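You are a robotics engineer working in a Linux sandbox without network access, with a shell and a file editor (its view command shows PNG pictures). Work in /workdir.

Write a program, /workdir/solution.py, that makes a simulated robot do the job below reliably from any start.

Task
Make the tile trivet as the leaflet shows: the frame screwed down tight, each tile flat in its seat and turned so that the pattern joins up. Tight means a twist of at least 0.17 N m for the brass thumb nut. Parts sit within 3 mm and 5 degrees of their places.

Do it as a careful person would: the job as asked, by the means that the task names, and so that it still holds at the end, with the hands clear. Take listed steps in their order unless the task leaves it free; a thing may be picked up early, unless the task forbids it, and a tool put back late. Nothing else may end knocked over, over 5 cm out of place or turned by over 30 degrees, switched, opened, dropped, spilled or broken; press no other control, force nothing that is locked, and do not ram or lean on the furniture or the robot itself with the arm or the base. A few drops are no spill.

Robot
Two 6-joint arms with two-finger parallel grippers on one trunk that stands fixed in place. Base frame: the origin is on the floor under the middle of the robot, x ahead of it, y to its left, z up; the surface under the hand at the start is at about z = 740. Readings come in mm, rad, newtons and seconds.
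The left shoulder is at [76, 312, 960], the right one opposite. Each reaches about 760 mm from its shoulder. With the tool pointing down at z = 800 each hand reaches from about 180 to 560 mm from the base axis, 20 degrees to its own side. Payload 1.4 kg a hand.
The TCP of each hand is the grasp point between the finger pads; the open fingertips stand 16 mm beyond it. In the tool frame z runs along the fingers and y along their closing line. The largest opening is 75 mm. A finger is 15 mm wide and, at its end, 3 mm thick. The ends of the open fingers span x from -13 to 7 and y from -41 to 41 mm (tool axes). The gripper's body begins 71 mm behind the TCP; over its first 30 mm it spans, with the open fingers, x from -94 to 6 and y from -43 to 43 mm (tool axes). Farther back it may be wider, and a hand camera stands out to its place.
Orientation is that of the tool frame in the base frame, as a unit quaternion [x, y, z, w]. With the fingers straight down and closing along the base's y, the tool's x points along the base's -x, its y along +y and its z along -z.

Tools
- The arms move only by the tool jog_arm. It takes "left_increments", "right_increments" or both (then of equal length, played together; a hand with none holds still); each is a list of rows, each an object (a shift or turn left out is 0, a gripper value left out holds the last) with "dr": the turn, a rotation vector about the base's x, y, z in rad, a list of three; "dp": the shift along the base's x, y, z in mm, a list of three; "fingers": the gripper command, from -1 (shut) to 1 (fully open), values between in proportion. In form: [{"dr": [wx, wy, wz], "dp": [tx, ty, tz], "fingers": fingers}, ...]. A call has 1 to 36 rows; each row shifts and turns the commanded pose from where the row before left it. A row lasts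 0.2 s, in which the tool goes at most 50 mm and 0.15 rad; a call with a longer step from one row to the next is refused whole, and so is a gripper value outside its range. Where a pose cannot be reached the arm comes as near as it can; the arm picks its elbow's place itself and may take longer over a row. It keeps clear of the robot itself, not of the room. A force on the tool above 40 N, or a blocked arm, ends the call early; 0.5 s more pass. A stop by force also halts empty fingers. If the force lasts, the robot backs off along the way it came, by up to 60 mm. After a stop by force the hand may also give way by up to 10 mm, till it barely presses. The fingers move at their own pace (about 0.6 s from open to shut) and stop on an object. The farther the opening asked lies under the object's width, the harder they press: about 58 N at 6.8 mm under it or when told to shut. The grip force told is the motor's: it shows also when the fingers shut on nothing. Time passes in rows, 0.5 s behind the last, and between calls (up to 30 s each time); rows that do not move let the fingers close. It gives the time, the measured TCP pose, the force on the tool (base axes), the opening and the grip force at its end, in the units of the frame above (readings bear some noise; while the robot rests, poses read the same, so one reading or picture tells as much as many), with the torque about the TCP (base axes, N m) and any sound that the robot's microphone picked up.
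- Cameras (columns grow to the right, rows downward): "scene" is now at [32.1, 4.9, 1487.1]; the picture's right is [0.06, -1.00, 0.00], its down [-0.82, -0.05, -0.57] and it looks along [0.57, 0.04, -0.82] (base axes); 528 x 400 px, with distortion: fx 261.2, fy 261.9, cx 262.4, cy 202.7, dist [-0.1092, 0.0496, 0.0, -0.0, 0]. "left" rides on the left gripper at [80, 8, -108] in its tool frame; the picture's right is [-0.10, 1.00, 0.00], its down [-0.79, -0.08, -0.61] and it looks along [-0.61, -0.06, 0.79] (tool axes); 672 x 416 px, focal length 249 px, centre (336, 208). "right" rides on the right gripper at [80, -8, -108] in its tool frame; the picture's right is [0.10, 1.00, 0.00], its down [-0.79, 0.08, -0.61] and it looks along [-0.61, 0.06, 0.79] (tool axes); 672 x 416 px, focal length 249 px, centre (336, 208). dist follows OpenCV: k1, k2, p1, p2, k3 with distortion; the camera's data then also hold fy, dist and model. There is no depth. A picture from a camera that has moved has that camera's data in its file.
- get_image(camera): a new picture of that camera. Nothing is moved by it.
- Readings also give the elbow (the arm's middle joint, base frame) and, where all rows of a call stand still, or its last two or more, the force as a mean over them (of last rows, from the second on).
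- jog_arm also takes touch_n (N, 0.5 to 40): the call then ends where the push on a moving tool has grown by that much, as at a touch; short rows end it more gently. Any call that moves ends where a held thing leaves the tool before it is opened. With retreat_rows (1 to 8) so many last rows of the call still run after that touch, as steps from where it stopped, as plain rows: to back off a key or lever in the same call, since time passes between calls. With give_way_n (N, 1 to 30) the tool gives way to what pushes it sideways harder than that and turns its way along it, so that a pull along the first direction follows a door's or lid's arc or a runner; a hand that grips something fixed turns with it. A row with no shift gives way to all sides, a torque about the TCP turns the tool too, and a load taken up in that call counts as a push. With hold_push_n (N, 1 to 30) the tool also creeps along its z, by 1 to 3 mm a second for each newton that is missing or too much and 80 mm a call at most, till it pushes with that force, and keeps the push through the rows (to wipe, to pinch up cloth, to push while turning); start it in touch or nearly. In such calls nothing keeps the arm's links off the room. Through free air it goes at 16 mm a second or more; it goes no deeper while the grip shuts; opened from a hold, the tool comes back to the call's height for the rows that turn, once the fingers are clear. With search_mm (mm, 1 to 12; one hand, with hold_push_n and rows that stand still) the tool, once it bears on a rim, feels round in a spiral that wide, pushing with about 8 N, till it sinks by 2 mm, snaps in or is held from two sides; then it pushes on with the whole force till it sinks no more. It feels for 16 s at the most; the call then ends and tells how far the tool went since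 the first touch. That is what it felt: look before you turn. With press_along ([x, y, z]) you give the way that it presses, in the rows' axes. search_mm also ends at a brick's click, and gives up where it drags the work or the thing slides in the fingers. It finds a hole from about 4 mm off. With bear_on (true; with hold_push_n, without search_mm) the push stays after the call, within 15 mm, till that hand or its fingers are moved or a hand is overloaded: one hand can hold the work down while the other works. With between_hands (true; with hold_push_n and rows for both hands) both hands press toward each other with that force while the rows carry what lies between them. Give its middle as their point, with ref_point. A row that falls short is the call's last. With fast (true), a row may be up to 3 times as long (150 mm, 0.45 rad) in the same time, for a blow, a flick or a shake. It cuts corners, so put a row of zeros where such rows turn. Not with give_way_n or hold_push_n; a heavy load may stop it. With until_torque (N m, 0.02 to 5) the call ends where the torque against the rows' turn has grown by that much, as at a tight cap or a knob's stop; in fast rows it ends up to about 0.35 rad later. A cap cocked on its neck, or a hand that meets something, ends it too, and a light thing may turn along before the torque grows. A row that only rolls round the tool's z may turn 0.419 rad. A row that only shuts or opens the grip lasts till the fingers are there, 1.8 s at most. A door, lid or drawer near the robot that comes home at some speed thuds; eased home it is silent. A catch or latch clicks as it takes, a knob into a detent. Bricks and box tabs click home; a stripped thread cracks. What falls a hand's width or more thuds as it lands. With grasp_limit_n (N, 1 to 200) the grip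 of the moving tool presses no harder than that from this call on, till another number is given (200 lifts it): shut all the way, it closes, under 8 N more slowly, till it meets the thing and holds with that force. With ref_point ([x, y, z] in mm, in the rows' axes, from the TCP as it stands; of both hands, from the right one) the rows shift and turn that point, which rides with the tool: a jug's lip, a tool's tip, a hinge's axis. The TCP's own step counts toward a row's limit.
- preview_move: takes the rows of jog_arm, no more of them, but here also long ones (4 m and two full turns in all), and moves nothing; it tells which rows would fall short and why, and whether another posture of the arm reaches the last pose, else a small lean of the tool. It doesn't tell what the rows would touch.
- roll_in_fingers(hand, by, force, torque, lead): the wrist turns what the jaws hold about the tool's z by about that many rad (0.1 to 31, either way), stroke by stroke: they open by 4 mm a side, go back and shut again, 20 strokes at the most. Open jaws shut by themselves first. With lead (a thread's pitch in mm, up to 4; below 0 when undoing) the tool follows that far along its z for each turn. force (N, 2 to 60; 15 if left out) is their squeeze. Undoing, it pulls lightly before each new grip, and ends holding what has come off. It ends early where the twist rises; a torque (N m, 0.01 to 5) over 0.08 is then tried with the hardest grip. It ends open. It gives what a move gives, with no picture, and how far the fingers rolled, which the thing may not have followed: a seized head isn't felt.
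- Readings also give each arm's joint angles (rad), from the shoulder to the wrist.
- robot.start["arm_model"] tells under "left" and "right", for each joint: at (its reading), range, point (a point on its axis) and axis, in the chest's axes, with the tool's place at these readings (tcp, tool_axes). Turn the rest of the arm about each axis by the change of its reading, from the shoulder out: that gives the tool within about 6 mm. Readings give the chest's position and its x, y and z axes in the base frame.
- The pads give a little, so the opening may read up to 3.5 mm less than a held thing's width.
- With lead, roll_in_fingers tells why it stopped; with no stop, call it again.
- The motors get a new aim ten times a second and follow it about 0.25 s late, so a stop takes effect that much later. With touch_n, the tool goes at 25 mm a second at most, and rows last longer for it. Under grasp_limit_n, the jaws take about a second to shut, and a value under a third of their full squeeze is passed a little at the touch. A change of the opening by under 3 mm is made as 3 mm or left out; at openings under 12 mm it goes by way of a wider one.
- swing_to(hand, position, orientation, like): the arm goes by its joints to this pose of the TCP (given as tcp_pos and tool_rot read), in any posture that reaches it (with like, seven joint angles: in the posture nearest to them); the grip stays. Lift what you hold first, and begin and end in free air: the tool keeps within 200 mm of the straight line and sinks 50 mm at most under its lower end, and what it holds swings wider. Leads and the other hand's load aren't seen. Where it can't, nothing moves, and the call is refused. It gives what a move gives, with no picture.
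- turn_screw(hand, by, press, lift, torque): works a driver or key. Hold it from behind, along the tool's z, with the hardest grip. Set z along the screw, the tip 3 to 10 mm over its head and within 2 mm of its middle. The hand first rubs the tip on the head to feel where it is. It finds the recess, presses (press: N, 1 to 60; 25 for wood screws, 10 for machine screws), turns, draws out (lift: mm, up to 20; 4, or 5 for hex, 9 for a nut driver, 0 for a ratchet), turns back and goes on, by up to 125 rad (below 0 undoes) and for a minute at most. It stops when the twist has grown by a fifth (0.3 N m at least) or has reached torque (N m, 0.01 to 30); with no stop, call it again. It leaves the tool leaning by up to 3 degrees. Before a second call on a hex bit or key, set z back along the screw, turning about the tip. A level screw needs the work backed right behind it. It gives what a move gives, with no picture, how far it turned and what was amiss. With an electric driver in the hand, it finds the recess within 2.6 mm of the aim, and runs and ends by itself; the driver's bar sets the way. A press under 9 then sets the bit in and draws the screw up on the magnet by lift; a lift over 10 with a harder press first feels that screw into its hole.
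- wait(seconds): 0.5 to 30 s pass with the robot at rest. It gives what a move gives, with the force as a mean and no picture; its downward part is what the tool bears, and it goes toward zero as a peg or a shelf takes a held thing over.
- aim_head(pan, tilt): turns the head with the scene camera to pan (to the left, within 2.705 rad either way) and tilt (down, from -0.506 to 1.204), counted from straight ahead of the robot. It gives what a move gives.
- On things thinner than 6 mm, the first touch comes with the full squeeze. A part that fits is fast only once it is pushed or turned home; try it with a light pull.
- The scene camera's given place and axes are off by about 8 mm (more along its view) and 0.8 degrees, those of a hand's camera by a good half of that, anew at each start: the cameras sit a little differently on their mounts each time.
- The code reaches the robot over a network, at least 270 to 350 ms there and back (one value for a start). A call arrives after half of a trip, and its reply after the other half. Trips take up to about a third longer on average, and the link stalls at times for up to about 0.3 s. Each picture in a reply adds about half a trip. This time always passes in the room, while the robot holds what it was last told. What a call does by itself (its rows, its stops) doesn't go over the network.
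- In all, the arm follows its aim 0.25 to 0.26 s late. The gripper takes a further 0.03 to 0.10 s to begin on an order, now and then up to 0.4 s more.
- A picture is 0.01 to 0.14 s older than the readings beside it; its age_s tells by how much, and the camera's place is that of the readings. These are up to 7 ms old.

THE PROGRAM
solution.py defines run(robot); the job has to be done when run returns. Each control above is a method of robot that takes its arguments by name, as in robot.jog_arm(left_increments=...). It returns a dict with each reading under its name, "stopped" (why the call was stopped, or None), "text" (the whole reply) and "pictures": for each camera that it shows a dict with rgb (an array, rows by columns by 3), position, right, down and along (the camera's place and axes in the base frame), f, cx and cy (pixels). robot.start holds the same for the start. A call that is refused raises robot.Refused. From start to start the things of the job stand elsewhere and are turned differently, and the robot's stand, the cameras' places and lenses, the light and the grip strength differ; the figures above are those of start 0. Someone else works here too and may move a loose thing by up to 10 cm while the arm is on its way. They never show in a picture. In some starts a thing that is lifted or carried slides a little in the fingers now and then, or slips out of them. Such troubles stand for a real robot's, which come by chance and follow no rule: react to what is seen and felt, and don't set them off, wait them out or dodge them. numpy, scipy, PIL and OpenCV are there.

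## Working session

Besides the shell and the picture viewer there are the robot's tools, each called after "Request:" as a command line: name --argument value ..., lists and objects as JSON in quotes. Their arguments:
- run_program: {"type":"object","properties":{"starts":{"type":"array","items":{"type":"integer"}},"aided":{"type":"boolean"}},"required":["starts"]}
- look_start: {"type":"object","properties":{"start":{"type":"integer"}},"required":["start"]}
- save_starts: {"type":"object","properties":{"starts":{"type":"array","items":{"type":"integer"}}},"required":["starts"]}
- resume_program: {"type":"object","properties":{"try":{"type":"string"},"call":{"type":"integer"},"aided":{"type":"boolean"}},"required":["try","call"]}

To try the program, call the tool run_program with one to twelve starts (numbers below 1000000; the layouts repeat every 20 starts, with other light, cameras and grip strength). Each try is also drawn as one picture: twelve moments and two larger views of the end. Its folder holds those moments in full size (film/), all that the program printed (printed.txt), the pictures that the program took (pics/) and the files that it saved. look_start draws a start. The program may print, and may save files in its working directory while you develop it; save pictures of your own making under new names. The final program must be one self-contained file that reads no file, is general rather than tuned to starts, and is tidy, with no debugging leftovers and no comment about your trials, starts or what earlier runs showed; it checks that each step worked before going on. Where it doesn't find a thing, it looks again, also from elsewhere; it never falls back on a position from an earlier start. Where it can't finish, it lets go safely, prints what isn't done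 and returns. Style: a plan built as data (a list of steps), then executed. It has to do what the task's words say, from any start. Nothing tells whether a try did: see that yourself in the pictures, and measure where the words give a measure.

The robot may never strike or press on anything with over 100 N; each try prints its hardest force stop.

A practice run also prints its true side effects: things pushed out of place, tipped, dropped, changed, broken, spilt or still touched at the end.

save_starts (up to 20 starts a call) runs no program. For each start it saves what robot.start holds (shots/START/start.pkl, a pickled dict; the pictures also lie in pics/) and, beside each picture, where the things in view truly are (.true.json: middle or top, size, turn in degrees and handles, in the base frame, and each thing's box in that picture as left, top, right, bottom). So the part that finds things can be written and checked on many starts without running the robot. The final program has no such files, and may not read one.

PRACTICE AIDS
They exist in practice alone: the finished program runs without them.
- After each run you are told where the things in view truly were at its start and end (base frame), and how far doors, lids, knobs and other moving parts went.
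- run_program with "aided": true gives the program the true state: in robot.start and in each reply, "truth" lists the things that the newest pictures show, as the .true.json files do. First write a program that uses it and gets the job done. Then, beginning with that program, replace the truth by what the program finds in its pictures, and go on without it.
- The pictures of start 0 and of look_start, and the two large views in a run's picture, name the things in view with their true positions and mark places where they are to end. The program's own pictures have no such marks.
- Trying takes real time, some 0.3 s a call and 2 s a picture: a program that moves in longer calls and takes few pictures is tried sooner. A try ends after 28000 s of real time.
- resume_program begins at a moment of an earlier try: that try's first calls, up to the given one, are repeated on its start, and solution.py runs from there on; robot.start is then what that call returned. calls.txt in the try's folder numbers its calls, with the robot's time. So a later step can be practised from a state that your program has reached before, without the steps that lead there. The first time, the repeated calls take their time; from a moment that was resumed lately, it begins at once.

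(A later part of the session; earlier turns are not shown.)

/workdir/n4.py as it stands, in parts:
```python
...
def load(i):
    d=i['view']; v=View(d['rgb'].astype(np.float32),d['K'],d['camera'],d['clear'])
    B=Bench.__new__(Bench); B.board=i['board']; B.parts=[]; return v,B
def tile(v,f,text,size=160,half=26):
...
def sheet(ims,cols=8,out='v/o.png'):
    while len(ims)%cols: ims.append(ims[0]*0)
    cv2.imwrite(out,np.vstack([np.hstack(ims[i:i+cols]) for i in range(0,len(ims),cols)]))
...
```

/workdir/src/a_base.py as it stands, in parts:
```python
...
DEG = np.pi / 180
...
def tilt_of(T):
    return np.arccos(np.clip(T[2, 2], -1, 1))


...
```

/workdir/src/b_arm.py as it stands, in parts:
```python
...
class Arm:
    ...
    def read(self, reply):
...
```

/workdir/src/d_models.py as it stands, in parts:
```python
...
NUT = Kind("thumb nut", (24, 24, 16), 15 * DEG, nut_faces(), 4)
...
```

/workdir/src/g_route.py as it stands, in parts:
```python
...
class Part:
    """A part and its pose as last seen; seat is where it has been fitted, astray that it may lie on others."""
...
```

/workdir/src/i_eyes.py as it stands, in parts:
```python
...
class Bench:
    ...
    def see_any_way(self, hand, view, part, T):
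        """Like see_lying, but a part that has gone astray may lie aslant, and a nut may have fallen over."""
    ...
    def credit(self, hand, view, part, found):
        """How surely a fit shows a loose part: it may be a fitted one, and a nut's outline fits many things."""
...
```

```bash
cd /workdir && sed -n 331,610p src/j_work.py; cat src/k_run.py
```

```text
            return height_over(kind, at) - too_far * ray[2] / 2 < level - gate.depth and apart(place @ at, goal) < 5

        for count, farther in enumerate(gate.tries):
            if count:
                hand.sink(-7)
            away = place[:2, :2] @ ray_to(inv(place) @ aim)[:2]
            goal = shift(*(farther * away / norm(away))) @ aim
            at = self.line_up(hand, place, goal, gate.room, through)
            if through(at):
                return True
            hand.sink(height_over(kind, at) - level + (6 if kind is NUT else 4.5))
            for shove, sway in (4, 0), (0, 2), (6, 0), (0, 4), (0, 0):
                _, at = self.sight(hand, place)
                if through(at):
                    return True
                way = (goal - place @ at)[:2, 3]
                if norm(way) > 3.5:
                    break
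                if sway:
                    log("  wiggle")  # DEV
                    hand.wiggle(1.5, sway)
                elif shove and norm(way) > 0.3:
                    log("  shove", way)  # DEV
                    hand.reach(hand.board @ shift(*(shove * way / norm(way)), -5) @ goal @ inv(hand.hold), step=2)
            log("  not in")  # DEV
        return False

    def bottom_out(self, hand, place, height):
        """Brings a part that is guided already down to a height over its seat, as far as it will go."""
        for sway in (0, 0, 2, 3):
            T, at = self.sight(hand, place)
            left = height_over(hand.held.kind, at) - height
            if left < 1.3:
                return
            if sway:
                hand.wiggle(1.5, sway)
            elif left > 4:
                hand.reach(T @ shift(z=height - 1) @ inv(hand.hold), step=4)
            else:
                hand.sink(left + 1.5)

    def lay(self, hand, place, drop):
        """Moves a tile out against the frame, which guides it, and lowers it between the ribs."""
        outward = np.sign(place[:2, 3].round())
        if outward.any():
            height = drop if outward.all() else max(drop, 5.5)
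            hand.reach(hand.board @ shift(*((4.5 if outward.all() else 1.6) * outward), height) @ place @ inv(hand.hold), step=4)
        if not outward.all():
            room = np.abs(place[:2, :2].T) @ np.where(outward, 2.0, 0.5)
            at = self.line_up(hand, place, shift(*(0.3 * outward), max(drop, RIB_HEIGHT)) @ place, room, tries=6)
            hand.sink(height_over(hand.held.kind, at) - drop + 1)

    def insert(self, hand, seat, place, grip):
        part, kind = hand.held, seat.kind
        entry = seat.gates[0].over(place) if seat.gates else shift(z=RIB_HEIGHT) @ place
        tip, _ = min(tipped(kind), key=lambda way: way[1] + reach_cost(hand, self.board @ entry @ way[0] @ inv(hand.hold)))
        drop = 0 if kind is NUT else min(7.0, drop_height(self.obstacles(part), self.board @ place @ inv(hand.hold), grip))
        log("INSERT", seat.name, "drop", drop, "slant", tilt_of(tip) / DEG)  # DEV
        hand.travel(self.board @ shift(z=9) @ entry @ tip @ inv(hand.hold))
        for gate in seat.gates:  # past its first gate a part cannot stray any more, and may be rubbed in
            if gate.height > drop + 1.5 and not self.pass_gate(hand, place, gate, tip) and gate is seat.gates[0]:
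                raise Trouble(f"the {kind.name} does not go in")
        if kind in TILES:
            self.lay(hand, place, drop)
        elif tilt_of(tip) < 7 * DEG:
            self.bottom_out(hand, place, max(drop, seat.stop))
        self.let_go(hand, 5)
        self.confirm(hand, part, seat, place)

    def see_seated(self, hand, view, part, place, height):
        """The pose of a part in the frame of a place on the base, where it is expected at a height."""
        kind, expected = part.kind, shift(z=height) @ place
        board = self.see_board(hand, view, [(inv(view.camera) @ self.board_for(hand) @ expected, kind.faces)], part)
        if kind is NUT:
            trials = [(expected, (0.5, 0.5, 2.5), (0.3, 0.3, 0.01))]
        else:
            slants = [shift(z=4) @ turn(x=x * DEG, y=y * DEG / (4 if kind in RAILS else 1)) for x, y in ((10, 0), (-10, 0), (0, 10), (0, -10))]
            trials = [(expected, (0.8, 0.8, 2), (3, 3, 1))] + [(expected @ slant, (3, 3, 3), (5, 5, 3)) for slant in slants]
        found = best_fit(self.see_part(hand, view, part, board @ T, mm, degrees, shadowed=True) for T, mm, degrees in trials)
        trace(hand, view, "seated", found)  # DEV
        at = inv(board @ place) @ view.camera @ found.T
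        log("  seated", show(gap(at, np.eye(4))), "height", round(height_over(kind, at), 1), round(found.agree, 2), truth_near(board @ place))  # DEV
        return at, found.agree

    def rub(self, part, spot, press):
        """Bears on a spot of a part that hangs in its seat, pushes it downhill and sways it."""
        hand, tool = self.pressing_pose(part, apply(part.T, [spot]), self.hands)
        log("RUB", hand.name, press)  # DEV
        self.give_room(hand)
        hand.travel(shift(z=16) @ tool, 0)
        view = hand.look()
        tool = self.see_board(hand, view, [(inv(view.camera) @ part.T, part.kind.faces)], part) @ inv(self.board) @ tool
        downhill = part.T[:2, 2] / max(norm(part.T[:2, 2]), 0.02) * (part.kind in TILES)
        self.slide(hand, tool, np.outer(np.linspace(0, 8, 5), downhill), press, 6)

    def go_to_see(self, part, place):
        """Brings a hand's camera before a part that is at a place on the base; gives that hand."""
        hand, tool = self.pressing_pose(part, apply(self.board @ place, [(0, 0, part.kind.size[2] / 2)]), self.hands, (0,))
        self.give_room(hand)
        hand.travel(shift(z=30) @ tool, 0)
        return hand

    def confirm(self, hand, part, seat, place):
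        """Checks that a part sits in its seat, and rubs it in where it hangs."""
        part.seat, part.astray = None, True
        for rubs_left in (3, 2, 1, 0):
            at, agree = self.see_seated(hand, hand.look(), part, place, seat.stop)
            if agree < 0.4:
                raise Lost(f"the {seat.name} is not in its seat")
            if sits(seat, at):
                part.T = self.board @ place @ shift(*np.clip(at[:2, 3], -0.5, 0.5), seat.stop) @ turn(z=yaw_of(at))
                part.seat, part.astray = seat, False
                return
            part.T = self.board @ place @ at
            if part.kind is NUT or not rubs_left:
                raise Trouble(f"the {seat.name} does not sit in its seat")
            higher = (-62 * np.sign(at[2, 0]) * (-1) ** rubs_left, np.clip(100 * at[2, 1], -6, 6)) if part.kind in RAILS else (0, 0)
            self.rub(part, (*higher, part.kind.size[2] / 2), 11 - 2 * rubs_left)
            hand = self.go_to_see(part, place)

    def revisit(self, part, seat):
        """Goes to look at a part that seems to be in its seat."""
        place = nearest_twin(seat.kind, seat.T, inv(self.board) @ part.T)
        self.confirm(self.go_to_see(part, place), part, seat, place)

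    def part_in(self, seat):
        return next((part for part in self.parts if part.seat is seat), None)

    def carry(self, seat):
        """Takes the handiest loose part a step on toward a seat: into it, or to the table for another grip."""
        kind, goal = seat.kind, self.board @ seat.T
        if not self.loose(kind):
            raise Lost(f"no {kind.name} is to be seen")
        for part in self.loose(kind):
            turned = 0 if kind is NUT else abs(wrap(yaw_of(part.T) - yaw_of(goal), kind.period))
            if part.astray and apart(part.T, goal) < 12 and turned < 15 * DEG:
                if part.failures < 2 or part.failures % 2 or not np.isfinite(cheapest(kind, self.ways_to_take(part))):
                    part.failures += 1
                    return self.revisit(part, seat)
        there = options(self.hands, kind, goal, self.obstacles(*(part for part in self.loose(kind) if part.astray)), seated=True)
        known_stops = functools.cache(lambda part, has_fallen: self.stops(part))

        def choose(part, here):
            return first_move(self.hands, kind, here, there, lambda: known_stops(part, fallen(part.T)))

        costs = {part: choose(part, self.ways_to_take(part)).cost + 2 * part.failures - 50 * part.astray for part in self.loose(kind)}
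        part = min(costs, key=costs.get)
        if not np.isfinite(costs[part]):
            return self.clear_way(self.loose(kind))
        self.bring_within_reach(part)
        part.failures += 1
        move = self.approach(part, choose)
        if move.hand is None:
            return
        self.shunned[move.hand, move.grip] += 1
        self.take(part, move)
        if move.final:
            self.insert(move.hand, seat, inv(self.board) @ move.end, move.grip)
        else:
            self.set_down(move.hand, move.end)
        self.shunned[move.hand, move.grip] -= 1
        part.failures = 0

    def install(self, seat):
        for _ in range(6):
            self.survey()
            if self.part_in(seat):
                return
            self.carry(seat)
        if not self.part_in(seat):
            raise Trouble(f"no way was found to bring a {seat.kind.name} to its seat")

    def review(self):
        """Looks at all the tiles once more, and goes to any that does not seem to lie flat."""
        for seat in TILE_SEATS:
            self.install(seat)
        hand = self.nearer_hand(self.board[:3, 3])
        view, doubtful = self.overlook(hand, self.board[:3, 3], 0, 12, 60, 70), []
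        for seat in TILE_SEATS:
            at, agree = self.see_seated(hand, view, self.part_in(seat), seat.T, 0)
            if agree < 0.5 or not sits(seat, at):
                doubtful.append(seat)
        for seat in doubtful:
            self.revisit(self.part_in(seat), seat)


# ---------------------------------------------------------------- screwing

NUT_OPENING, SOUND_GRIP = 42.0, 21.0
THREAD_PITCH = 1.0
FEELING_TURN = 18 * DEG
TIGHT = 0.2  # N m beyond the friction of the arm and the thread


class Assembler(Fitter):
    """Also screws the nuts down."""

    def nut_height(self, hand, part):
        """How far a nut stands above the frame: reckoned from its turns, and corrected by a look.

        From low down the base's distance is unsure, so later looks from there change its pose only a little.
        """
        seat, before = part.seat, hand.board
        place = self.board @ seat.T
        height = part.T[2, 3] - place[2, 3]
        at, agree = self.see_seated(hand, hand.look(), part, seat.T, height)
        if agree < 0.25:
            part.seat, part.astray = None, True
            raise Lost("a thumb nut is not on its stud")
        if before is not None:
            change = np.clip(0.35 * gap(hand.board @ seat.T, before @ seat.T), -0.6, 0.6)
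            hand.board = moved(before @ seat.T, change) @ inv(seat.T)
        height = max(height + 0.6 * agree * (at[2, 3] - height), -0.5)
        part.T = shift(z=height) @ place
        return height

    def stroke(self, hand, axis, angle, idle):
        """Grips a nut and turns it, first a short way to feel its twist; gives that, and the angle made."""
        hand.set_fingers(0, rows=1)
        if hand.opening < SOUND_GRIP:
            log("  rim", hand.opening)  # DEV
            raise Stopped("the fingers caught the nut by its rim")
        start, friction = hand.tool, min(np.median(idle or [0.1]), 0.15)
        twist = hand.twist(axis, start, 0, -FEELING_TURN) - friction
        idle.append(twist + friction)
        log("  felt", round(twist + friction, 2), round(twist, 2), hand.reply[hand.name + "_contact_force"], hand.opening)  # DEV
        if twist < TIGHT / 2:
            hand.twist(axis, start, -FEELING_TURN, angle, until_torque=min(TIGHT + 0.03 - twist, 0.22))
        elif twist < TIGHT + 0.04:
            twist = max(twist, hand.twist(axis, start, -FEELING_TURN, -1.7 * FEELING_TURN) - friction)
            log("     then", round(twist, 2))  # DEV
        hand.send([hand.q])
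        return twist, angle / 2 + wrap(yaw_of(hand.tool @ inv(start)) - angle / 2)

    def tighten(self, seat):
        """Screws a nut down stroke by stroke, till it stands on the frame and its twist is felt twice."""
        self.install(seat)
        part = self.part_in(seat)
        hand, tool = screwing_grip(self.hands, self.board @ seat.T)
        back, fore = stroke_ends(hand, self.board @ seat.T, tool)
        middle, idle, tight = inv(self.board @ seat.T) @ tool, [], 0
        log("TIGHTEN", seat.name, hand.name, round(back / DEG), round(fore / DEG), "lean", round(tilt_of(tool @ FINGERS_DOWN) / DEG))  # DEV

        def grip_at(angle):
            return self.board_for(hand) @ inv(self.board) @ pose(part.T[:3, 3], (self.board @ seat.T)[:3, :3]) @ turn(z=angle) @ middle

        def come_down():
            hand.travel(shift(z=16) @ grip_at(back), NUT_OPENING)
            self.nut_height(hand, part)
            hand.reach(grip_at(back), step=6)

        def rise():
            hand.set_fingers(NUT_OPENING, rows=2)
            hand.reach(shift(z=22) @ hand.tool, step=7)
            hand.take_command()

        self.give_room(hand)
        come_down()
        for _ in range(int(12 * 2 * np.pi / (back - fore)) + 12):
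            height, turned = self.nut_height(hand, part), None
            hand.settle(grip_at(back), tip_tolerance(2.5, 1.8), tries=3)
            log("  tip off", show(gap(hand.tool @ pose(TIP), grip_at(back) @ pose(TIP))))  # DEV
            if hand.miss(grip_at(back), pose(TIP), tip_tolerance(3.5, 2.8)) < 1.2:
                with contextlib.suppress(Stopped):
                    twist, turned = self.stroke(hand, hand.board @ seat.T, fore - back, idle)
            if turned is None:
                rise()
                come_down()
                continue
            log("  turned", round(turned / DEG), "height", round(height, 1))  # DEV
            tight = tight + (twist >= TIGHT) if twist >= TIGHT / 2 and height < 3 else 0
            if tight == 2:
                return rise()
            part.T = shift(z=THREAD_PITCH * turned / (2 * np.pi)) @ part.T
            hand.set_fingers(NUT_OPENING, rows=2)
            hand.follow([hand.joints_for(grip_at(angle)) for angle in eased(back + turned, back, 0.125)])
            hand.command += 0.6 * (hand.q - hand.command)
        raise Trouble(f"the {seat.name} does not come tight")

# ---------------------------------------------------------------- the plan

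ATTEMPTS = 8


@dataclass
class Step:
    words: str
    action: object
    arguments: tuple = ()


def make_plan(job):
    """The leaflet's steps in their order, after getting to know the bench."""
    plan = [Step("raise the hands", job.free_hands), Step("find the base", job.find_board)]
    plan += [Step(f"calibrate the {hand.name} hand", job.calibrate, (hand,)) for hand in job.hands]
    plan += [Step("fetch what lies behind the base", job.fetch_from_behind)]
    plan += [Step(f"put on the {seat.name}", job.install, (seat,)) for seat in RAIL_SEATS]
    for seat in NUT_SEATS:
        plan += [Step(f"put on the {seat.name}", job.install, (seat,)), Step(f"tighten the {seat.name}", job.tighten, (seat,))]
    plan += [Step(f"lay the {seat.name}", job.install, (seat,)) for seat in TILE_SEATS]
    return plan + [Step("check that the tiles lie flat", job.review)]


def carry_out(job, step):
    """Does a step, starting it afresh with free hands where it goes wrong; tells whether it is done."""
    for attempt in range(ATTEMPTS):
        try:
            if attempt:
                job.free_hands()
            step.action(*step.arguments)
            checkpoint(job, step.words)  # DEV
            return True
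        except (Trouble, job.robot.Refused, np.linalg.LinAlgError, cv2.error) as trouble:
            log("TROUBLE", step.words, ":", trouble, "" if isinstance(trouble, Trouble) else traceback.format_exc())  # DEV
            print(f"Could not {step.words}: {trouble}.")
    return False


def execute(job, plan):
    done = len(list(itertools.takewhile(lambda step: carry_out(job, step), plan)))
    last_steps = [Step("let go", job.free_hands), Step("take the hands away", job.give_room, (None,))]
    left = plan[done:] + [step for step in last_steps if not carry_out(job, step)]
    print("Not done: " + "; ".join(step.words for step in left) + "." if left else "The trivet is made.")


def run(robot):
    job = Assembler(robot)
    execute(job, make_plan(job))
```

```bash
cd /workdir && sleep 150; tail -15 mock11.out; tail -15 mock16.out; grep -c . mock/11/log.txt mock/16/log.txt; grep TROUBLE mock/11/log.txt mock/16/log.txt | head -30
```

```text
The trivet is made.
calls 971 time 2108.9000000002025 cpu 120
11 seated 17 tight 4
mock/11/log.txt:655
mock/16/log.txt:702
mock/16/log.txt:  51   111 TROUBLE put on the far rail : the light rail is not to be seen in the fingers 
mock/16/log.txt: 124   273 TROUBLE put on the left rail : the dark rail is not to be seen in the fingers 
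mock/16/log.txt: 145   319 TROUBLE put on the left rail : the dark rail has turned in the fingers 
mock/16/log.txt: 203   432 TROUBLE put on the right rail : the dark rail has turned in the fingers 
mock/16/log.txt: 909  2000 TROUBLE lay the left tile : the edge tile is not to be seen in the fingers 
```

```bash
cd /workdir && cat src/f_hand.py src/g_route.py src/h_plan.py
```

```text
# ---------------------------------------------------------------- a hand with its camera

SAFE_Z = 805.0  # clear of everything on the bench
PARKING = {"left": 400.0, "right": -490.0}  # y at which a hand waits, out of the scene camera's view
BODY_ROW = 270  # from this row on a hand's picture shows the gripper's body
COARSE, FINE = ((2, 6), (1, 5), (1, 3)), ((1, 4), (1, 3))


@functools.lru_cache(16)
def hand_points(opening):
    """Points on the fingers' lower edges and balls for the rest of the hand, with their radii."""
    z = np.array([16, 13, 10, 6, 2, -4, -12.9])
    share = (16 - z) / 28.9
    near = np.c_[6 + 0 * z, 1.92 + 5.44 * share, z]
    far = np.c_[-5 - 26.5 * share, 1.92 + 1.1 * share, z]
    outer = np.r_[near, far, [[0.5, 1.92, 16], [6, 16, -35], [6, 26, -57], [-69, 10, -57]]]
    one = np.r_[outer, outer[:15] * [1, 0, 1]] + [0, opening / 2, 0]
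    points = np.r_[one, one * [1, -1, 1], BULK[:, :3]]
    return points, np.r_[np.zeros(2 * len(one)), BULK[:, 3]] + 9 * (points[:, 0] < -60)  # the far side's height is less sure


@functools.cache
def surface_of(kind):
    """Points along a part's edges."""
    if kind is NUT:
        return np.r_[circle(0, 0, -8, 7.4), circle(0, 0, -3, 11), circle(0, 0, 8, 11)]
    along = np.linspace(-0.5, 0.5, kind.size[0] // 5)
    edges = [(t, s) for t in along for s in (-0.5, 0.5)] + [(s, t) for t in np.linspace(-0.5, 0.5, 10) for s in (-0.5, 0.5)]
    return np.array([(x, y, z) for x, y in edges for z in (-0.5, 0.5)]) * kind.size


def prior_in(frame, mm, degrees):
    """The information on a pose that is known so well along and about the axes of a frame."""
    weight = tolerance(frame, mm, degrees)
    return weight.T @ weight


class Hand(Arm):
    """An arm that sees: it knows where its camera sits and where the part in its fingers is."""

    def __init__(self, robot, name):
        super().__init__(robot, name)
        self.mount = inv(forward(name, self.q)) @ make_view(robot.start["pictures"][name]).camera
        self.parking = PARKING[name]
        self.sightings = []  # (joints, fit of the base)
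        self.board = None  # the base's pose as last seen from about here
        self.held, self.hold = None, None  # the part, and its pose in the tool's frame

    def picture(self):
        view = make_view(self.robot.get_image(camera=self.name)["pictures"][self.name])
        view.camera = self.tool @ self.mount
        view.clear[BODY_ROW:] = False
        return view

    def look(self):
        """A picture with the fingers masked out."""
        view = self.picture()
        fingers = np.zeros(view.clear.shape, np.uint8)
        for points in finger_points(self.opening):
            outline = cv2.convexHull(np.float32(view.project(apply(inv(self.mount), points))))
            cv2.fillConvexPoly(fingers, np.int32(np.rint(outline)), 1)
        view.clear &= cv2.dilate(fingers, np.ones((3, 3))) == 0
        return view

    def find_mount(self):
        """Finds the camera's true place from where it sees the open fingers."""
        view, faces = self.picture(), finger_faces(self.opening)
        nominal = inv(self.mount)
        found = fit(view, search(view, nominal, faces, 24, 2), faces, loose_prior(5, 0.5), COARSE, expected=nominal)
        if found.agree < 0.6:
            raise Trouble(f"the {self.name} camera does not show the fingers clearly")
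        self.mount = inv(found.T)

    def calibrate(self, board):
        """Fits the arm's own errors to the sightings of the base."""
        spread = np.r_[np.full(6, 0.03), 0.02, 0.02, 20, 20, 4, np.full(3, 0.004)]
        slack = np.diag(np.r_[np.full(3, 1.0), np.full(3, 0.003)] ** 2)
        weights = [np.linalg.cholesky(np.linalg.inv(found.cov + slack)).T for _, found in self.sightings]

        def mount_for(c):
            return pose(TIP) @ turn(*c[11:]) @ pose(-TIP) @ self.mount

        def errors(x):
            c = x * spread
            return np.concatenate([x] + [weight @ gap(inv(self.true_pose(q, c[:11]) @ mount_for(c)) @ board, found.T)
                                         for weight, (q, found) in zip(weights, self.sightings)])

        best = least_squares(errors, np.zeros(14), loss="soft_l1", f_scale=2).x * spread
        self.calibration = best[:11]
        return mount_for(best)

    def lowest(self, T):
        """The height of the lowest point of the hand and its load at a tool pose."""
        points, radii = hand_points(self.opening)
        heights = apply(T, points)[:, 2] - radii
        if self.held:
            heights = np.r_[heights, apply(T @ self.hold, surface_of(self.held.kind))[:, 2]]
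        return heights.min()

    def raised(self, T):
        """A tool pose lifted till the hand is clear of the bench and, if that helps, of the robot's stand."""
        T = shift(z=max(0.0, SAFE_Z - self.lowest(T))) @ T
        higher = (shift(z=lift) @ T for lift in range(0, 130, 6))
        return next((lifted for lifted in higher if room_from_stand(self.name, self.joints_for(lifted)) > -4), T)

    def reach(self, goal, opening=None, step=12.0):
        self.follow(self.line(self.tool, goal, step), opening)

    def travel(self, goal, opening=None):
        """Up, across above everything on the bench, and down to the goal."""
        start, self.board = self.tool, None
        above_start, above_goal = self.raised(start), self.raised(goal)
        first, last = self.joints_for(above_start), self.joints_for(above_goal)
        count = int(max(np.abs(last - first) / [0.07, 0.07, 0.07, 0.12, 0.12, 0.12])) + 2
        shares = (1 - np.cos(np.linspace(0, np.pi, count + 1)[1:])) / 4 + np.linspace(0, 0.5, count + 1)[1:]
        across = [self.joints_for(self.raised(self.true_pose(first + (last - first) * share))) for share in shares]
        up = self.line(start, above_start, 20) if above_start[2, 3] > start[2, 3] else []
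        down = self.line(above_goal, goal, 15) if above_goal[2, 3] > goal[2, 3] else []
        self.follow(up + across + down, opening, len(up))

    def park(self):
        goal = hand_pose((240, self.parking, 985), 0.3 * SIDE[self.name], 15 * DEG)
        if norm(gap(goal, self.tool)[:3]) > 25:
            self.travel(goal, None if self.held else FULL_OPENING)

# ---------------------------------------------------------------- choosing hands, grips and routes


@dataclass(eq=False)
class Part:
    """A part and its pose as last seen; seat is where it has been fitted, astray that it may lie on others."""
    kind: Kind
    T: np.ndarray
    seat: object = None
    failures: int = 0
    astray: bool = False


@dataclass
class Gate:
    """A narrow place on the way into a seat: its offset in the base's axes, and the error that it allows."""
    x: float
    y: float
    height: float
    room: float
    depth: float = 2.1  # so far under it a part has passed
    tries: tuple = (0, 0, 0)  # how much farther from the camera to aim, try by try

    def over(self, place):
        return shift(self.x, self.y, self.height) @ place


@dataclass(eq=False)
class Seat:
    """Where a part belongs, in the base's frame; stop is the height down to which it merely slides."""
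    name: str
    kind: Kind
    T: np.ndarray
    gates: list
    stop: float = 0.0


@dataclass(eq=False)
class Grip:
    """The tool's pose in a part's frame; a rough grip is not square and only good for fetching."""
    tool: np.ndarray
    width: float
    cost: float
    rough: bool = False

    @property
    def opening(self):
        return min(self.width + 14, FULL_OPENING)


@functools.cache
def grips_for(kind):
    """The ways to hold a part, leaving out those that its symmetry repeats."""
    made = []

    def add(azimuth, lean, back, height, cost=0.0):
        tip = (-back - 6 * max(0, 1 - lean / 45), 0, height - kind.size[2] / 2)
        tool = turn(z=azimuth * DEG) @ hand_pose(tip, 0, lean * DEG)
        made.append(Grip(tool, kind.size[1], cost + ((lean - 12) / 25) ** 2))

    if kind in RAILS:
        for lean, back in itertools.product((10, 22, 34, 44), (27, 42, 60)):
            add(0, lean, back, 2.6, (back / 50) ** 2)
    elif kind is NUT:
        for lean in (0, 12, 24, 33, 40, 44, 48):
            add(0, lean, 0, 5.5)
        for angle in (-37, -49, -70, -135, -156, 100, 127):  # from all round, for a nut that has fallen over
            depth = 2.6 if angle < -90 else 4.5
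            tool = shift(z=2.5) @ turn(y=-angle * DEG) @ FINGERS_DOWN @ shift(depth, 0, depth) @ pose(-TIP)
            made.append(Grip(tool, kind.size[1], 1.0, True))
        for azimuth, lean in itertools.product((-90, 90, -45, 45, -135, 135), (12, 33, 44)):  # by its two ends, or aslant
            tool = turn(y=np.pi / 2) @ turn(z=azimuth * DEG) @ hand_pose((lean / 7.5 - 6, 0, -5), 0, lean * DEG)
            made.append(Grip(tool, 18, 2.0, True) if abs(azimuth) == 90 else Grip(tool, 26, 4.0, True))
    else:
        for azimuth in range(0, round(kind.period / DEG), 90):
            for lean, back, height in itertools.product((0, 12, 24, 33, 40, 46), (0, 10), (4.5, 7.5)):
                add(azimuth, lean, back, height, back / 8 + (height > 5) * 0.7)
            add(azimuth, -20, 0, 8, 3)  # for a tile close before the robot's stand
    return made


class Obstacles:
    """Boxes, given as (pose, half sizes), that a hand has to stay clear of."""

    def __init__(self, boxes):
        self.inverse = np.array([inv(T) for T, _ in boxes])
        self.half = np.array([half for _, half in boxes], float)

    def distances(self, points):
        local = np.einsum("nij,pj->npi", self.inverse[:, :3, :3], points) + self.inverse[:, None, :3, 3]
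        beyond = np.abs(local) - self.half[:, None]
        return (np.linalg.norm(np.maximum(beyond, 0), axis=2) + np.minimum(beyond.max(2), 0)).min(0)

    def clearance(self, tool, opening):
        points, radii = hand_points(opening)
        return (self.distances(apply(tool, points)) - radii).min()


def fixture_boxes(board):
    def block(xs, ys, top):
        return board @ shift(np.mean(xs), np.mean(ys), top - BOARD_Z - 50), (np.ptp(xs) / 2, np.ptp(ys) / 2, 50)

    whole, half, jig = (-1000, 1000), (-BOARD_HALF, BOARD_HALF), (-BOARD_HALF - 10, BOARD_HALF + 10)
    boxes = [block(whole, whole, TABLE_Z), block(MAT_X, MAT_Y, MAT_Z), block(half, half, BOARD_Z),
             block(jig, (-74, 74), MAT_Z + 6), block((-14, 14), jig, MAT_Z + 6)]
    for a, b in SIGNS:
        boxes.append(block((a * STUD - 4, a * STUD + 4), (b * STUD - 4, b * STUD + 4), BOARD_Z + STUD_HEIGHT))
    wall = (board @ shift(y=WALL_Y + 500), (1000, 500, 1000))
    return boxes + [block(xs, BATTENS_Y, BATTEN_TOP) for xs in BATTENS_X] + [wall]


def part_box(part):
    margin = 0 if part.seat else 2.5
    return part.T, np.array(part.kind.size) / 2 + [margin, margin, margin / 2]


def reach_cost(hand, tool):
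    """Nothing in a comfortable posture, more near the joints' ends, infinite beyond them."""
    margin, elbow = hand.margin(tool), hand.joints_for(tool)[2]
    return np.inf if margin < 0.01 else 3 * max(0.0, 1 - margin / 0.3) ** 2 + 4 * max(0.0, (1 - elbow) / 0.4) ** 2


def on_side(T):
    return abs(T[2, 2]) < 0.8


def toppled(T, tilt, azimuth=None):
    """A pose at the place of T whose foot has tipped up toward the azimuth, or the same way as that of T."""
    azimuth = np.arctan2(-T[1, 2], -T[0, 2]) if azimuth is None else azimuth
    return pose(T[:3, 3]) @ turn(z=azimuth) @ turn(y=-tilt)


def twins(kind, T):
    """The poses in which a part looks the same; of a nut on its side only those with a level y axis."""
    if kind is NUT and on_side(T):
        return [toppled(T, tilt_of(T)) @ turn(z=angle) for angle in (0, np.pi)]
    return [T @ turn(z=angle) for angle in np.arange(0, 2 * np.pi - 1e-6, kind.period)]


def nearest_twin(kind, T, like):
    return min(twins(kind, T), key=lambda twin: norm(gap(twin, like)[3:]))


def tipped(kind):
    """How a part may be tipped as it enters, with the cost: a rail can go on its studs a little aslant."""
    angles = [0] + [s * a for a in range(4, 21, 2) for s in (1, -1)] if kind is LIGHT_RAIL else [0]
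    return [(shift(z=-5.5) @ turn(x=angle * DEG) @ shift(z=5.5), (angle / 11) ** 2) for angle in angles]


def drop_height(obstacles, tool, grip):
    """How far above its seat a part has to be let go for the opening fingers to stay clear."""
    return next((lift for lift in np.arange(0, 8, 0.5)
                 if obstacles.clearance(shift(z=lift) @ tool, grip.width + 5) > 0.7), np.inf)


def stroke_ends(hand, nut, tool):
    """How far the hand can swing about a nut's axis, its elbow well bent: back, and in the screwing sense."""
    def easy(angle):
        T = swung(nut, angle * DEG, tool)
        return hand.margin(T) > 0.12 and hand.joints_for(T)[2] > 0.78

    return [max(itertools.takewhile(lambda a: easy(sense * a), range(0, 101, 4)), default=0) * sense * DEG for sense in (1, -1)]


def screwing_grip(hands, stud):
    """The hand, and its pose in the middle of a stroke, that turn a nut in the longest easy strokes.

    Leaning fingers hold best a little beyond the nut's middle.
    """
    def worth(way):
        hand, tool = way
        return np.ptp(stroke_ends(hand, stud, tool)) - 0.3 * tilt_of(tool @ FINGERS_DOWN)

    tools = [shift(x=2 * tilt_of(grip.tool @ FINGERS_DOWN)) @ grip.tool for grip in grips_for(NUT) if not grip.rough]
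    return max(((hand, pose(stud[:3, 3]) @ turn(z=bearing(hand.name, stud[:, 3])) @ tool) for hand in hands for tool in tools), key=worth)


@dataclass
class Options:
    """For each hand and grip the cost of holding a part at a place, and the part's pose that is meant."""
    cost: np.ndarray
    poses: dict


def options(hands, kind, T, obstacles, seated=False):
    grips = grips_for(kind)
    found = Options(np.full((len(hands), len(grips)), np.inf), {})
    ways = itertools.product(enumerate(hands), enumerate(grips), twins(kind, T), tipped(kind)[:None if seated else 1])
    for (h, hand), (g, grip), place, (tip, cost) in ways:
        tool = place @ tip @ grip.tool
        if seated and grip.rough or np.cos(yaw_of(tool @ FINGERS_DOWN) - bearing(hand.name, tool[:, 3])) < -0.5:
            continue
        cost += reach_cost(hand, tool)
        if cost >= found.cost[h, g]:
            continue
        if not seated:
            clearance = obstacles.clearance(tool, grip.opening)
            cost += np.inf if clearance < 0.8 else max(0.0, 2.5 - clearance)
        elif kind is not NUT:
            cost += drop_height(obstacles, tool, grip) * 0.6
        cost += 0.1 * (1 - np.cos(yaw_of(tool @ FINGERS_DOWN) - bearing(hand.name, tool[:, 3])))
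        if cost < found.cost[h, g]:
            found.cost[h, g], found.poses[h, g] = cost, place
    return found


@dataclass
class Move:
    """One carry: take the part at start, and bring it to end, which may be its seat."""
    cost: float
    hand: Hand = None
    grip: Grip = None
    start: np.ndarray = None
    end: np.ndarray = None
    final: bool = False


def cheapest(kind, ways):
    return (ways.cost + [grip.cost for grip in grips_for(kind)]).min()


def best_move(hands, kind, here, there):
    grips = grips_for(kind)
    total = here.cost + there.cost + [grip.cost for grip in grips] + 3
    h, g = np.unravel_index(total.argmin(), total.shape)
    if not np.isfinite(total[h, g]):
        return Move(np.inf)
    return Move(total[h, g], hands[h], grips[g], here.poses[h, g], there.poses[h, g])


def first_move(hands, kind, here, seat, stops):
    """The first carry of the cheapest way to a seat, with up to two changes of grip on the table."""
    direct = best_move(hands, kind, here, seat)
    direct.final = True
    if direct.cost < 9:
        return direct
    stops = stops()
    last = [best_move(hands, kind, stop, seat).cost for stop in stops]
    moves = [direct]
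    for stop, rest in zip(stops, last):
        move = best_move(hands, kind, here, stop)
        move.cost += min([rest] + [best_move(hands, kind, stop, other).cost + cost for other, cost in zip(stops, last)])
        moves.append(move)
    return min(moves, key=lambda move: move.cost)

# ---------------------------------------------------------------- the seats

RAIL_TOP, LAP, THREAD = 11.0, 5.5, 5.5  # heights: the frame, its half laps, a nut that only sits on its thread


def rail_seat(name, x, y):
    """Light rails lie near and far, dark ones left and right; a dark one passes the laps best a little outward."""
    if x:
        return Seat(name, LIGHT_RAIL, shift(x * STUD, 0, LAP) @ turn(z=np.pi / 2), [Gate(0, 0, STUD_HEIGHT, 0.7)])
    return Seat(name, DARK_RAIL, shift(0, y * STUD, LAP), [Gate(0, 0, STUD_HEIGHT - LAP, 0.7), Gate(0, 0.4 * y, LAP, 0.9, 1.2, (0, 0))])


def nut_seat(name, x, y):
    """A nut's distance from the camera is the least sure, so it is also tried nearer and farther."""
    gate = Gate(0, 0, STUD_HEIGHT - RAIL_TOP - 0.7, 0.7, tries=(0, 2.2, -2.2, 4.4, -4.4))
    return Seat(name, NUT, shift(x * STUD, y * STUD, RAIL_TOP + 8), [gate], THREAD)


def tile_seat(name, x, y):
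    """An outer tile has to go between the frame and its neighbours before it gets to the ribs."""
    kind = TILES[abs(x) + abs(y)]
    outward = np.arctan2(y, x) - (np.pi / 4 if kind is CORNER_TILE else 0)
    gates = [Gate(-1.2 * x, -1.2 * y, kind.size[2], 1.0)] if x or y else []
    return Seat(name, kind, shift(x * PITCH, y * PITCH, kind.size[2] / 2) @ turn(z=outward), gates)


RAIL_SEATS = [rail_seat("far rail", 1, 0), rail_seat("near rail", -1, 0), rail_seat("left rail", 0, 1), rail_seat("right rail", 0, -1)]
NUT_SEATS = [nut_seat("far left nut", 1, 1), nut_seat("far right nut", 1, -1),
             nut_seat("near left nut", -1, 1), nut_seat("near right nut", -1, -1)]
TILE_SEATS = [tile_seat("middle tile", 0, 0),
              tile_seat("far tile", 1, 0), tile_seat("left tile", 0, 1), tile_seat("right tile", 0, -1), tile_seat("near tile", -1, 0),
              tile_seat("far left tile", 1, 1), tile_seat("far right tile", 1, -1),
              tile_seat("near left tile", -1, 1), tile_seat("near right tile", -1, -1)]
SEATS = RAIL_SEATS + NUT_SEATS + TILE_SEATS
```

```bash
cd /workdir && sleep 45; tail -15 mock16.out; cat off.py; cat hdr.py; cat n4.py | head -60
```

```text
# offline access to a run's pictures
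exec(open('/workdir/hdr.py').read())
import glob
class Run:
    def __init__(s,name):
        s.d=d=glob.glob(f'/workdir/runs/{name}')[0]; s.R=R=pickle.load(open(d+'/rec.pkl','rb'))
        files=sorted((f for f in glob.glob(d+'/pics/*.png') if not f.split('/')[-1].startswith('000')),key=lambda f:int(f.split('/')[-1].split('_')[0]))
        s.calls=[c for c in R['calls'] if isinstance(c[2],dict)]
        ns=[i+1 for i,c in enumerate(s.calls) if c[0]=='get_image']; s.F=dict(zip(ns,files[len(files)-len(ns):])); s.traces=R['traces']
    def view(s,n,t=None):
        c=s.calls[n-1]; p=dict(c[2]['pictures'][c[1]['camera']]); p['rgb']=cv2.imread(s.F[n])[...,::-1]
        v=make_view(p)
        t=t or next((t for t in s.traces if t['n']==n),None)
        if t:
            v.camera=t['camera']; v.clear[BODY_ROW:]=False; fingers=np.zeros(v.clear.shape,np.uint8)
            for points in finger_points(t['opening']):
                cv2.fillConvexPoly(fingers,np.int32(np.rint(cv2.convexHull(np.float32(v.project(apply(inv(t['mount']),points)))))),1)
            v.clear&=cv2.dilate(fingers,np.ones((3,3)))==0
        return v
    def at(s,n): return {t['what']:t for t in s.traces if t['n']==n}
import glob as _g
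for _f in sorted(_g.glob('/workdir/src/*.py')): exec(compile(open(_f).read(),_f,'exec'))
import pickle,json,sys
np.set_printoptions(precision=2,suppress=True,linewidth=170)
exec(compile(open('/workdir/devlib.py').read(),'/workdir/devlib.py','exec'))
exec(open('off.py').read())
items=pickle.load(open('nuts2.pkl','rb'))
class H: board=None
def load(i):
    d=i['view']; v=View(d['rgb'].astype(np.float32),d['K'],d['camera'],d['clear'])
    B=Bench.__new__(Bench); B.board=i['board']; B.parts=[]; return v,B
def tile(v,f,text,size=160,half=26):
    c=v.project(f.T[:3,3]); h=half*249/f.T[2,3]; k=size/2/h
    M=np.array([[k,0,size/2-k*c[0]],[0,k,size/2-k*c[1]]]); im=np.ascontiguousarray(cv2.warpAffine(v.rgb,M,(size,size),flags=cv2.INTER_LANCZOS4).clip(0,255)[...,::-1].astype(np.uint8))
    if f.points is not None:
        for p,hh in zip(v.project(apply(f.T,f.points)),f.hits): cv2.circle(im,tuple(int(x) for x in M@[*p,1]),1,(0,220,0) if hh else (0,0,255),-1)
    a,b=(tuple(int(x) for x in M@[*v.project(apply(f.T,p)),1]) for p in ((0,0,0),(0,0,-14)))
    cv2.line(im,a,b,(255,0,0),1); cv2.circle(im,b,2,(255,0,0),-1)
    for j,t in enumerate(text.split('|')): cv2.putText(im,t,(3,12+j*(size-18)),0,.4,(0,0,255),1)
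    return im
def sheet(ims,cols=8,out='v/o.png'):
    while len(ims)%cols: ims.append(ims[0]*0)
    cv2.imwrite(out,np.vstack([np.hstack(ims[i:i+cols]) for i in range(0,len(ims),cols)]))
def all_fits(v,B,T,flat):
    part=Part(NUT,T); out=[]
    for way in [(0,0),(0,np.pi)]+[(a,SIDE_REST) for a in np.arange(16)*np.pi/8]:
        start=B.lying_flat(NUT,toppled(T,*way))
        f=next(B.fits_from(H,v.colours_only if flat else v,part,start,shifts=(True,)))
        f.like=nut_likeness(v,f,B.surroundings(H,v,part)); out.append(f)
    return out
if __name__=='__main__' and len(sys.argv)>1:
    ims=[]
    for i in items:
        if i['name']=='033_start76' and i['n'] in (904,1101):
            v,B=load(i)
            for f in all_fits(v,B,i['T'],True)[2:]: ims.append(tile(v.colours_only,f,f'{f.agree:.2f} {f.like:.2f}'))
    sheet(ims)
```

```bash
cd /workdir && cat > n15.py <<'EOF'
exec(open('n4.py').read().split("if __name__")[0])
ims=[]
for i in items:
    if i['name']=='033_start76' and i['n']>800:
        v,B=load(i); part=Part(NUT,i['T'],astray=True)
        f=B.see_any_way(H,v,part,i['T'])
        c=B.credit(H,v,part,f)
        print(i['n'],round(f.agree,2),round(c,2),round(tilt_of(v.camera@f.T)/DEG))
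        ims.append(tile(v,f,f'{i["n"]} {f.agree:.2f} {c:.2f}|{tilt_of(v.camera@f.T)/DEG:.0f}'))
sheet(ims)
EOF
export OMP_NUM_THREADS=1 OPENBLAS_NUM_THREADS=1; timeout 500 python3 n15.py 2>&1 | tail -40; tail -5 mock16.out
```

```text
804 0.87 0.78 180
828 0.76 0.71 180
846 0.86 0.81 179
880 0.89 0.84 179
882 0.66 0.66 180
884 0.68 0.64 180
886 0.62 0.62 180
888 0.5 0.46 179
890 0.59 0.59 180
904 0.91 0.86 64
925 0.97 0.96 0
927 0.95 0.9 0
929 0.79 0.57 2
932 0.83 0.61 4
935 0.87 0.65 3
937 0.81 0.59 2
1101 0.74 0.71 59
1174 0.89 0.77 59
```

```bash
cd /workdir && sleep 60; tail -5 mock16.out; tail -5 mock/16/log.txt; grep TROUBLE mock/16/log.txt; ps aux | grep mock.py | head
```

```text
1168  2662   tip off [-0.0 0.0 -1.0 | 0.0 0.0 -0.0]
1171  2669   slid [-0.3 -8.0 -0.0 | 0.0 0.0 -0.0] [-0.3 -8. ] [0, 0, 0]
1173  2674   pressing 1.1 [('left', 33, [-0.53, 0.9, 1.38, 0.29, -0.0, 0.0])]
1175  2677   seated [0.1 0.1 0.0 | 0.2 -0.0 0.0] height 0.1 0.93 
1175  2677 CHECKPOINT lay the right tile 367  51   111 TROUBLE put on the far rail : the light rail is not to be seen in the fingers 
 124   273 TROUBLE put on the left rail : the dark rail is not to be seen in the fingers 
 145   319 TROUBLE put on the left rail : the dark rail has turned in the fingers 
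 203   432 TROUBLE put on the right rail : the dark rail has turned in the fingers 
 909  2000 TROUBLE lay the left tile : the edge tile is not to be seen in the fingers 
 964  2110 TROUBLE lay the right tile : the edge tile is not to be seen in the fingers 
 983  2150 TROUBLE lay the right tile : the edge tile is not to be seen in the fingers 
1010  2225 TROUBLE lay the right tile : the edge tile is not where it was 
1034  2293 TROUBLE lay the right tile : the edge tile is not where it was 
1064  2381 TROUBLE lay the right tile : the edge tile is not where it was 
1098  2489 TROUBLE lay the right tile : the edge tile is not where it was 
1132  2594 TROUBLE lay the right tile : the edge tile is not where it was 
agent    13551  0.0  0.0   7696  3132 ?        S    17:53   0:00 timeout 550 python3 mock.py 16 0.3
agent    13699  0.0  0.0   4320  2640 ?        S    18:01   0:00 grep mock.py
```

```bash
cd /workdir && awk '$1>=950 && $1<=1175' mock/16/log.txt | cut -c1-190 | head -150; grep -n "drop" mock.py
```

```text
 950  2077   pressing 0.8 [('left', 24, [-0.35, 0.85, 1.42, 0.46, -0.0, 0.0])]
 952  2080   seated [-0.0 0.0 0.1 | -0.1 0.0 0.0] height 0.2 1.0 
 952  2080 CHECKPOINT lay the left tile 109
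 952  2080 TAKE edge tile left lean33 side0 az90 tip[-1.6  0.  -1.5] final cost4.0
 954  2088   with left lean33 side0 az83 tip[-1.6  0.  -1.5] final cost2.9 [537.3 287.0 754.0 | 0.0 0.0 83.0] 
 956  2091   tip off [0.0 0.1 2.0 | 0.0 0.0 -0.0]
 958  2094   tip off [0.0 0.0 -0.0 | 0.0 -0.0 0.0]
 959  2095   closed 49.60445937105027 0
 961  2098   held anew 1.0 None [-0.0 0.0 0.1 | -0.0 -0.0 -0.0]
 961  2098   hold off [-0.0 0.0 0.0 | -0.1 0.0 0.0] 49.60445937105027
 961  2098 INSERT right tile drop 0.0 slant 0.0
 961  2098 MOCK drop edge tile [522.   90.4 820.8]
 964  2110   held free 0.45 0.01 [2.9 -5.3 1.5 | 1.1 14.4 0.7]
 964  2110   weak held 0.45 97
 964  2110 TROUBLE lay the right tile : the edge tile is not to be seen in the fingers 
 965  2111 DROPPED edge tile [532.5  28.3 799.2]
 972  2127   board moved [-0.1 -0.0 -0.0 | -0.0 -0.0 0.0] 0.95
 972  2127   found edge tile 0.81 [450.9 410.9 754. ] -90 
 972  2127   found edge tile 0.56 [520.3  89.7 775. ] -60 astray
 972  2127   found corner tile 0.79 [330.4 362.8 746. ] -105 
 972  2127   found corner tile 0.78 [696.2 103.8 754. ] -120 
 972  2127   found corner tile 0.76 [502.7 488.7 754. ] 75 
 972  2127   found corner tile 0.74 [622.4 498.7 754. ] 45 
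 972  2127 TAKE edge tile left lean40 side0 az-60 tip[-0.7  0.  -1.5] final cost4.3
 974  2134   with left lean40 side0 az-53 tip[-0.7  0.  -1.5] final cost3.3 [521.4 90.4 775.0 | -0.0 0.0 -52.6] 
 976  2137   tip off [0.0 -0.0 2.0 | -0.0 0.0 -0.1]
 978  2140   tip off [0.0 -0.1 -0.0 | 0.0 -0.0 -0.0]
 979  2141   closed 49.61528182570222 0
 981  2144   held anew 1.0 None [-0.0 0.0 0.0 | 0.0 -0.0 0.0]
 981  2144   hold off [0.0 0.0 -0.0 | 0.0 -0.0 -0.0] 49.61528182570222
 981  2144 INSERT right tile drop 0.0 slant 0.0
 981  2144 MOCK drop edge tile [526.1  81.6 811.4]
 983  2150   held free 0.34 0.03 [1.8 0.7 -0.4 | 2.4 -2.1 1.3]
 983  2150   weak held 0.34 148
 983  2150 TROUBLE lay the right tile : the edge tile is not to be seen in the fingers 
 984  2152 DROPPED edge tile [532.5  29.3 798.6]
 992  2170   board moved [-0.1 -0.0 -0.0 | -0.0 0.0 0.0] 0.96
 992  2170   found edge tile 0.81 [450.9 410.9 754. ] -90 
 992  2170   found corner tile 0.79 [330.4 362.8 746. ] -105 
 992  2170   found corner tile 0.78 [696.2 101.8 754. ] -120 
 992  2170   found corner tile 0.76 [502.7 488.7 754. ] 75 
 992  2170   found corner tile 0.74 [622.4 498.7 754. ] 45 
 994  2176 SEARCH (np.float64(532.51922175481), np.float64(23.002942785260796), 757.0)
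 994  2176   odd 0.39 0.54 28
 994  2176   odd 0.31 0.71 7
 994  2176   odd 0.25 0.35 4
 994  2176   odd 0.0 0.27 26
 994  2176   odd 0.18 0.27 26
 994  2176   odd 0.25 0.25 15
 994  2176   odd 0.17 0.21 9
 996  2180 SEARCH [532.5  75.  757. ]
 996  2180   odd 0.0 0.27 15
 996  2180   odd 0.28 0.29 20
 996  2180   odd 0.38 0.3 33
 996  2180   odd 0.23 0.26 12
 996  2180   odd 0.21 0.24 13
 996  2180   odd 0.56 0.0 7
 999  2189 SEARCH (380, -450, 757.0)
1001  2195 SEARCH (600, -450, 757.0)
1003  2202 SEARCH (380, -200, 757.0)
1005  2208 SEARCH (600, -200, 757.0)
1005  2208   odd 0.4 0.39 26
1005  2208   odd 0.33 0.5 18
1008  2220 SEARCH (380, 50, 757.0)
1008  2220   found edge tile 0.5 [512.4 128.8 776.2] 90 astray
1008  2220 TAKE edge tile left lean12 side0 az-0 tip[ 0.   4.4 -1.5] to [343.5 -60. ] cost7.6
1010  2225   odd 0.82 0.83 0
1010  2225   part again 0.82 0.0
1010  2225   odd 0.83 0.85 0
1010  2225   odd 0.32 0.35 16
1010  2225   odd 0.31 0.37 27
1010  2225   odd 0.17 0.14 3
1010  2225 TROUBLE lay the right tile : the edge tile is not where it was 
1016  2238   board moved [-0.1 -0.0 -0.0 | -0.0 0.0 0.0] 0.96
1016  2238   found edge tile 0.81 [450.9 410.9 754. ] -90 
1016  2238   found corner tile 0.79 [328.4 362.8 746. ] -105 
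1016  2238   found corner tile 0.78 [696.2 103.8 754. ] -120 
1016  2238   found corner tile 0.76 [502.7 488.7 754. ] 75 
1016  2238   found corner tile 0.74 [622.4 498.7 754. ] 45 
1018  2244 SEARCH (np.float64(512.4496287956066), np.float64(128.7977070869707), 757.0)
1018  2244   odd 0.23 0.31 36
1018  2244   odd 0.45 0.45 18
1018  2244   odd 0.23 0.27 29
1018  2244   odd 0.19 0.28 9
1020  2248 SEARCH [532.5  75.  757. ]
1020  2248   odd 0.27 0.3 20
1020  2248   odd 0.18 0.14 20
1020  2248   odd 0.23 0.26 12
1020  2248   odd 0.01 0.17 6
1020  2248   odd 0.21 0.21 10
1020  2248   odd 0.51 0.0 7
1023  2257 SEARCH (380, -450, 757.0)
1025  2263 SEARCH (600, -450, 757.0)
1027  2270 SEARCH (380, -200, 757.0)
1029  2276 SEARCH (600, -200, 757.0)
1029  2276   odd 0.29 0.5 18
1032  2288 SEARCH (380, 50, 757.0)
1032  2288   odd 0.35 0.25 22
1032  2288   odd 0.38 0.4 9
1032  2288   found edge tile 0.25 [512.4 128.8 776.2] 90 astray
1032  2288 TAKE edge tile left lean12 side0 az-0 tip[ 0.   4.4 -1.5] to [343.5 -60. ] cost7.6
1034  2293   odd 0.83 0.84 1
1034  2293   part again 0.83 0.0
1034  2293   odd 0.83 0.85 0
1034  2293   odd 0.33 0.36 15
1034  2293   odd 0.3 0.35 28
1034  2293   odd 0.14 0.15 15
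1034  2293 TROUBLE lay the right tile : the edge tile is not where it was 
1040  2306   board moved [-0.1 -0.0 -0.0 | -0.0 0.0 0.0] 0.96
1040  2306   found edge tile 0.81 [450.9 410.9 754. ] -90 
1040  2306   found corner tile 0.78 [330.4 362.8 746. ] -105 
1040  2306   found corner tile 0.78 [696.2 101.8 754. ] -120 
1040  2306   found corner tile 0.76 [502.7 488.7 754. ] 75 
1040  2306   found corner tile 0.74 [622.4 498.7 754. ] 45 
1042  2313 SEARCH (np.float64(512.3991589530278), np.float64(128.79952161701462), 757.0)
1042  2313   odd 0.24 0.3 19
1042  2313   odd 0.43 0.43 15
1042  2313   odd 0.24 0.27 19
1042  2313   odd 0.17 0.27 9
1044  2316 SEARCH [532.5  75.  757. ]
1044  2316   odd 0.26 0.27 6
1044  2316   odd 0.17 0.15 18
1044  2316   odd 0.23 0.23 15
1044  2316   odd 0.02 0.13 5
1044  2316   odd 0.17 0.21 16
1044  2316   odd 0.63 0.0 7
1047  2325 SEARCH (380, -450, 757.0)
1049  2332 SEARCH (600, -450, 757.0)
1051  2338 SEARCH (380, -200, 757.0)
1053  2344 SEARCH (600, -200, 757.0)
1053  2344   odd 0.02 0.0 5
1053  2344   odd 0.31 0.51 18
1056  2356 SEARCH (380, 50, 757.0)
1056  2356   odd 0.36 0.26 22
1056  2356   odd 0.33 0.31 26
1056  2356   odd 0.4 0.43 32
1058  2362 SEARCH (600, 50, 757.0)
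1058  2362   odd 0.23 0.19 25
1058  2362   odd 0.11 0.28 22
1058  2362   odd 0.21 0.24 25
1058  2362   odd 0.29 0.48 30
1060  2368 SEARCH (380, 300, 757.0)
1062  2374 SEARCH (600, 300, 757.0)
1062  2374   odd 0.37 0.32 5
1062  2374   odd 0.67 0.47 9
1062  2374   found edge tile 0.28 [421.2 149.  789.5] 165 astray
1062  2374 TAKE edge tile left lean24 side0 az-105 tip[-0.  -2.8  1.5] final cost7.3
1064  2381   odd 0.35 0.17 4
1064  2381   part again 0.35 0.35
1064  2381   odd 0.26 0.36 17
1:"""kinematic mock of the robot for logic tests:  python3 mock.py START [drop_probability]"""
10:    def __init__(s,n,drop=0):
11:        s.rng=np.random.default_rng(n); s.drop=drop
43:                if p.kind is not NUT and s.rng.random()<s.drop*3: p.T=p.T@shift(z=1.6)@turn(y=(3.2 if p.kind in TILES else 1.2)*DEG); log('MOCK hang')
59:                if p.T[2,3]>805 and s.rng.random()<s.drop/12:
60:                    log('MOCK drop',p.kind.name,p.T[:3,3]); 
```

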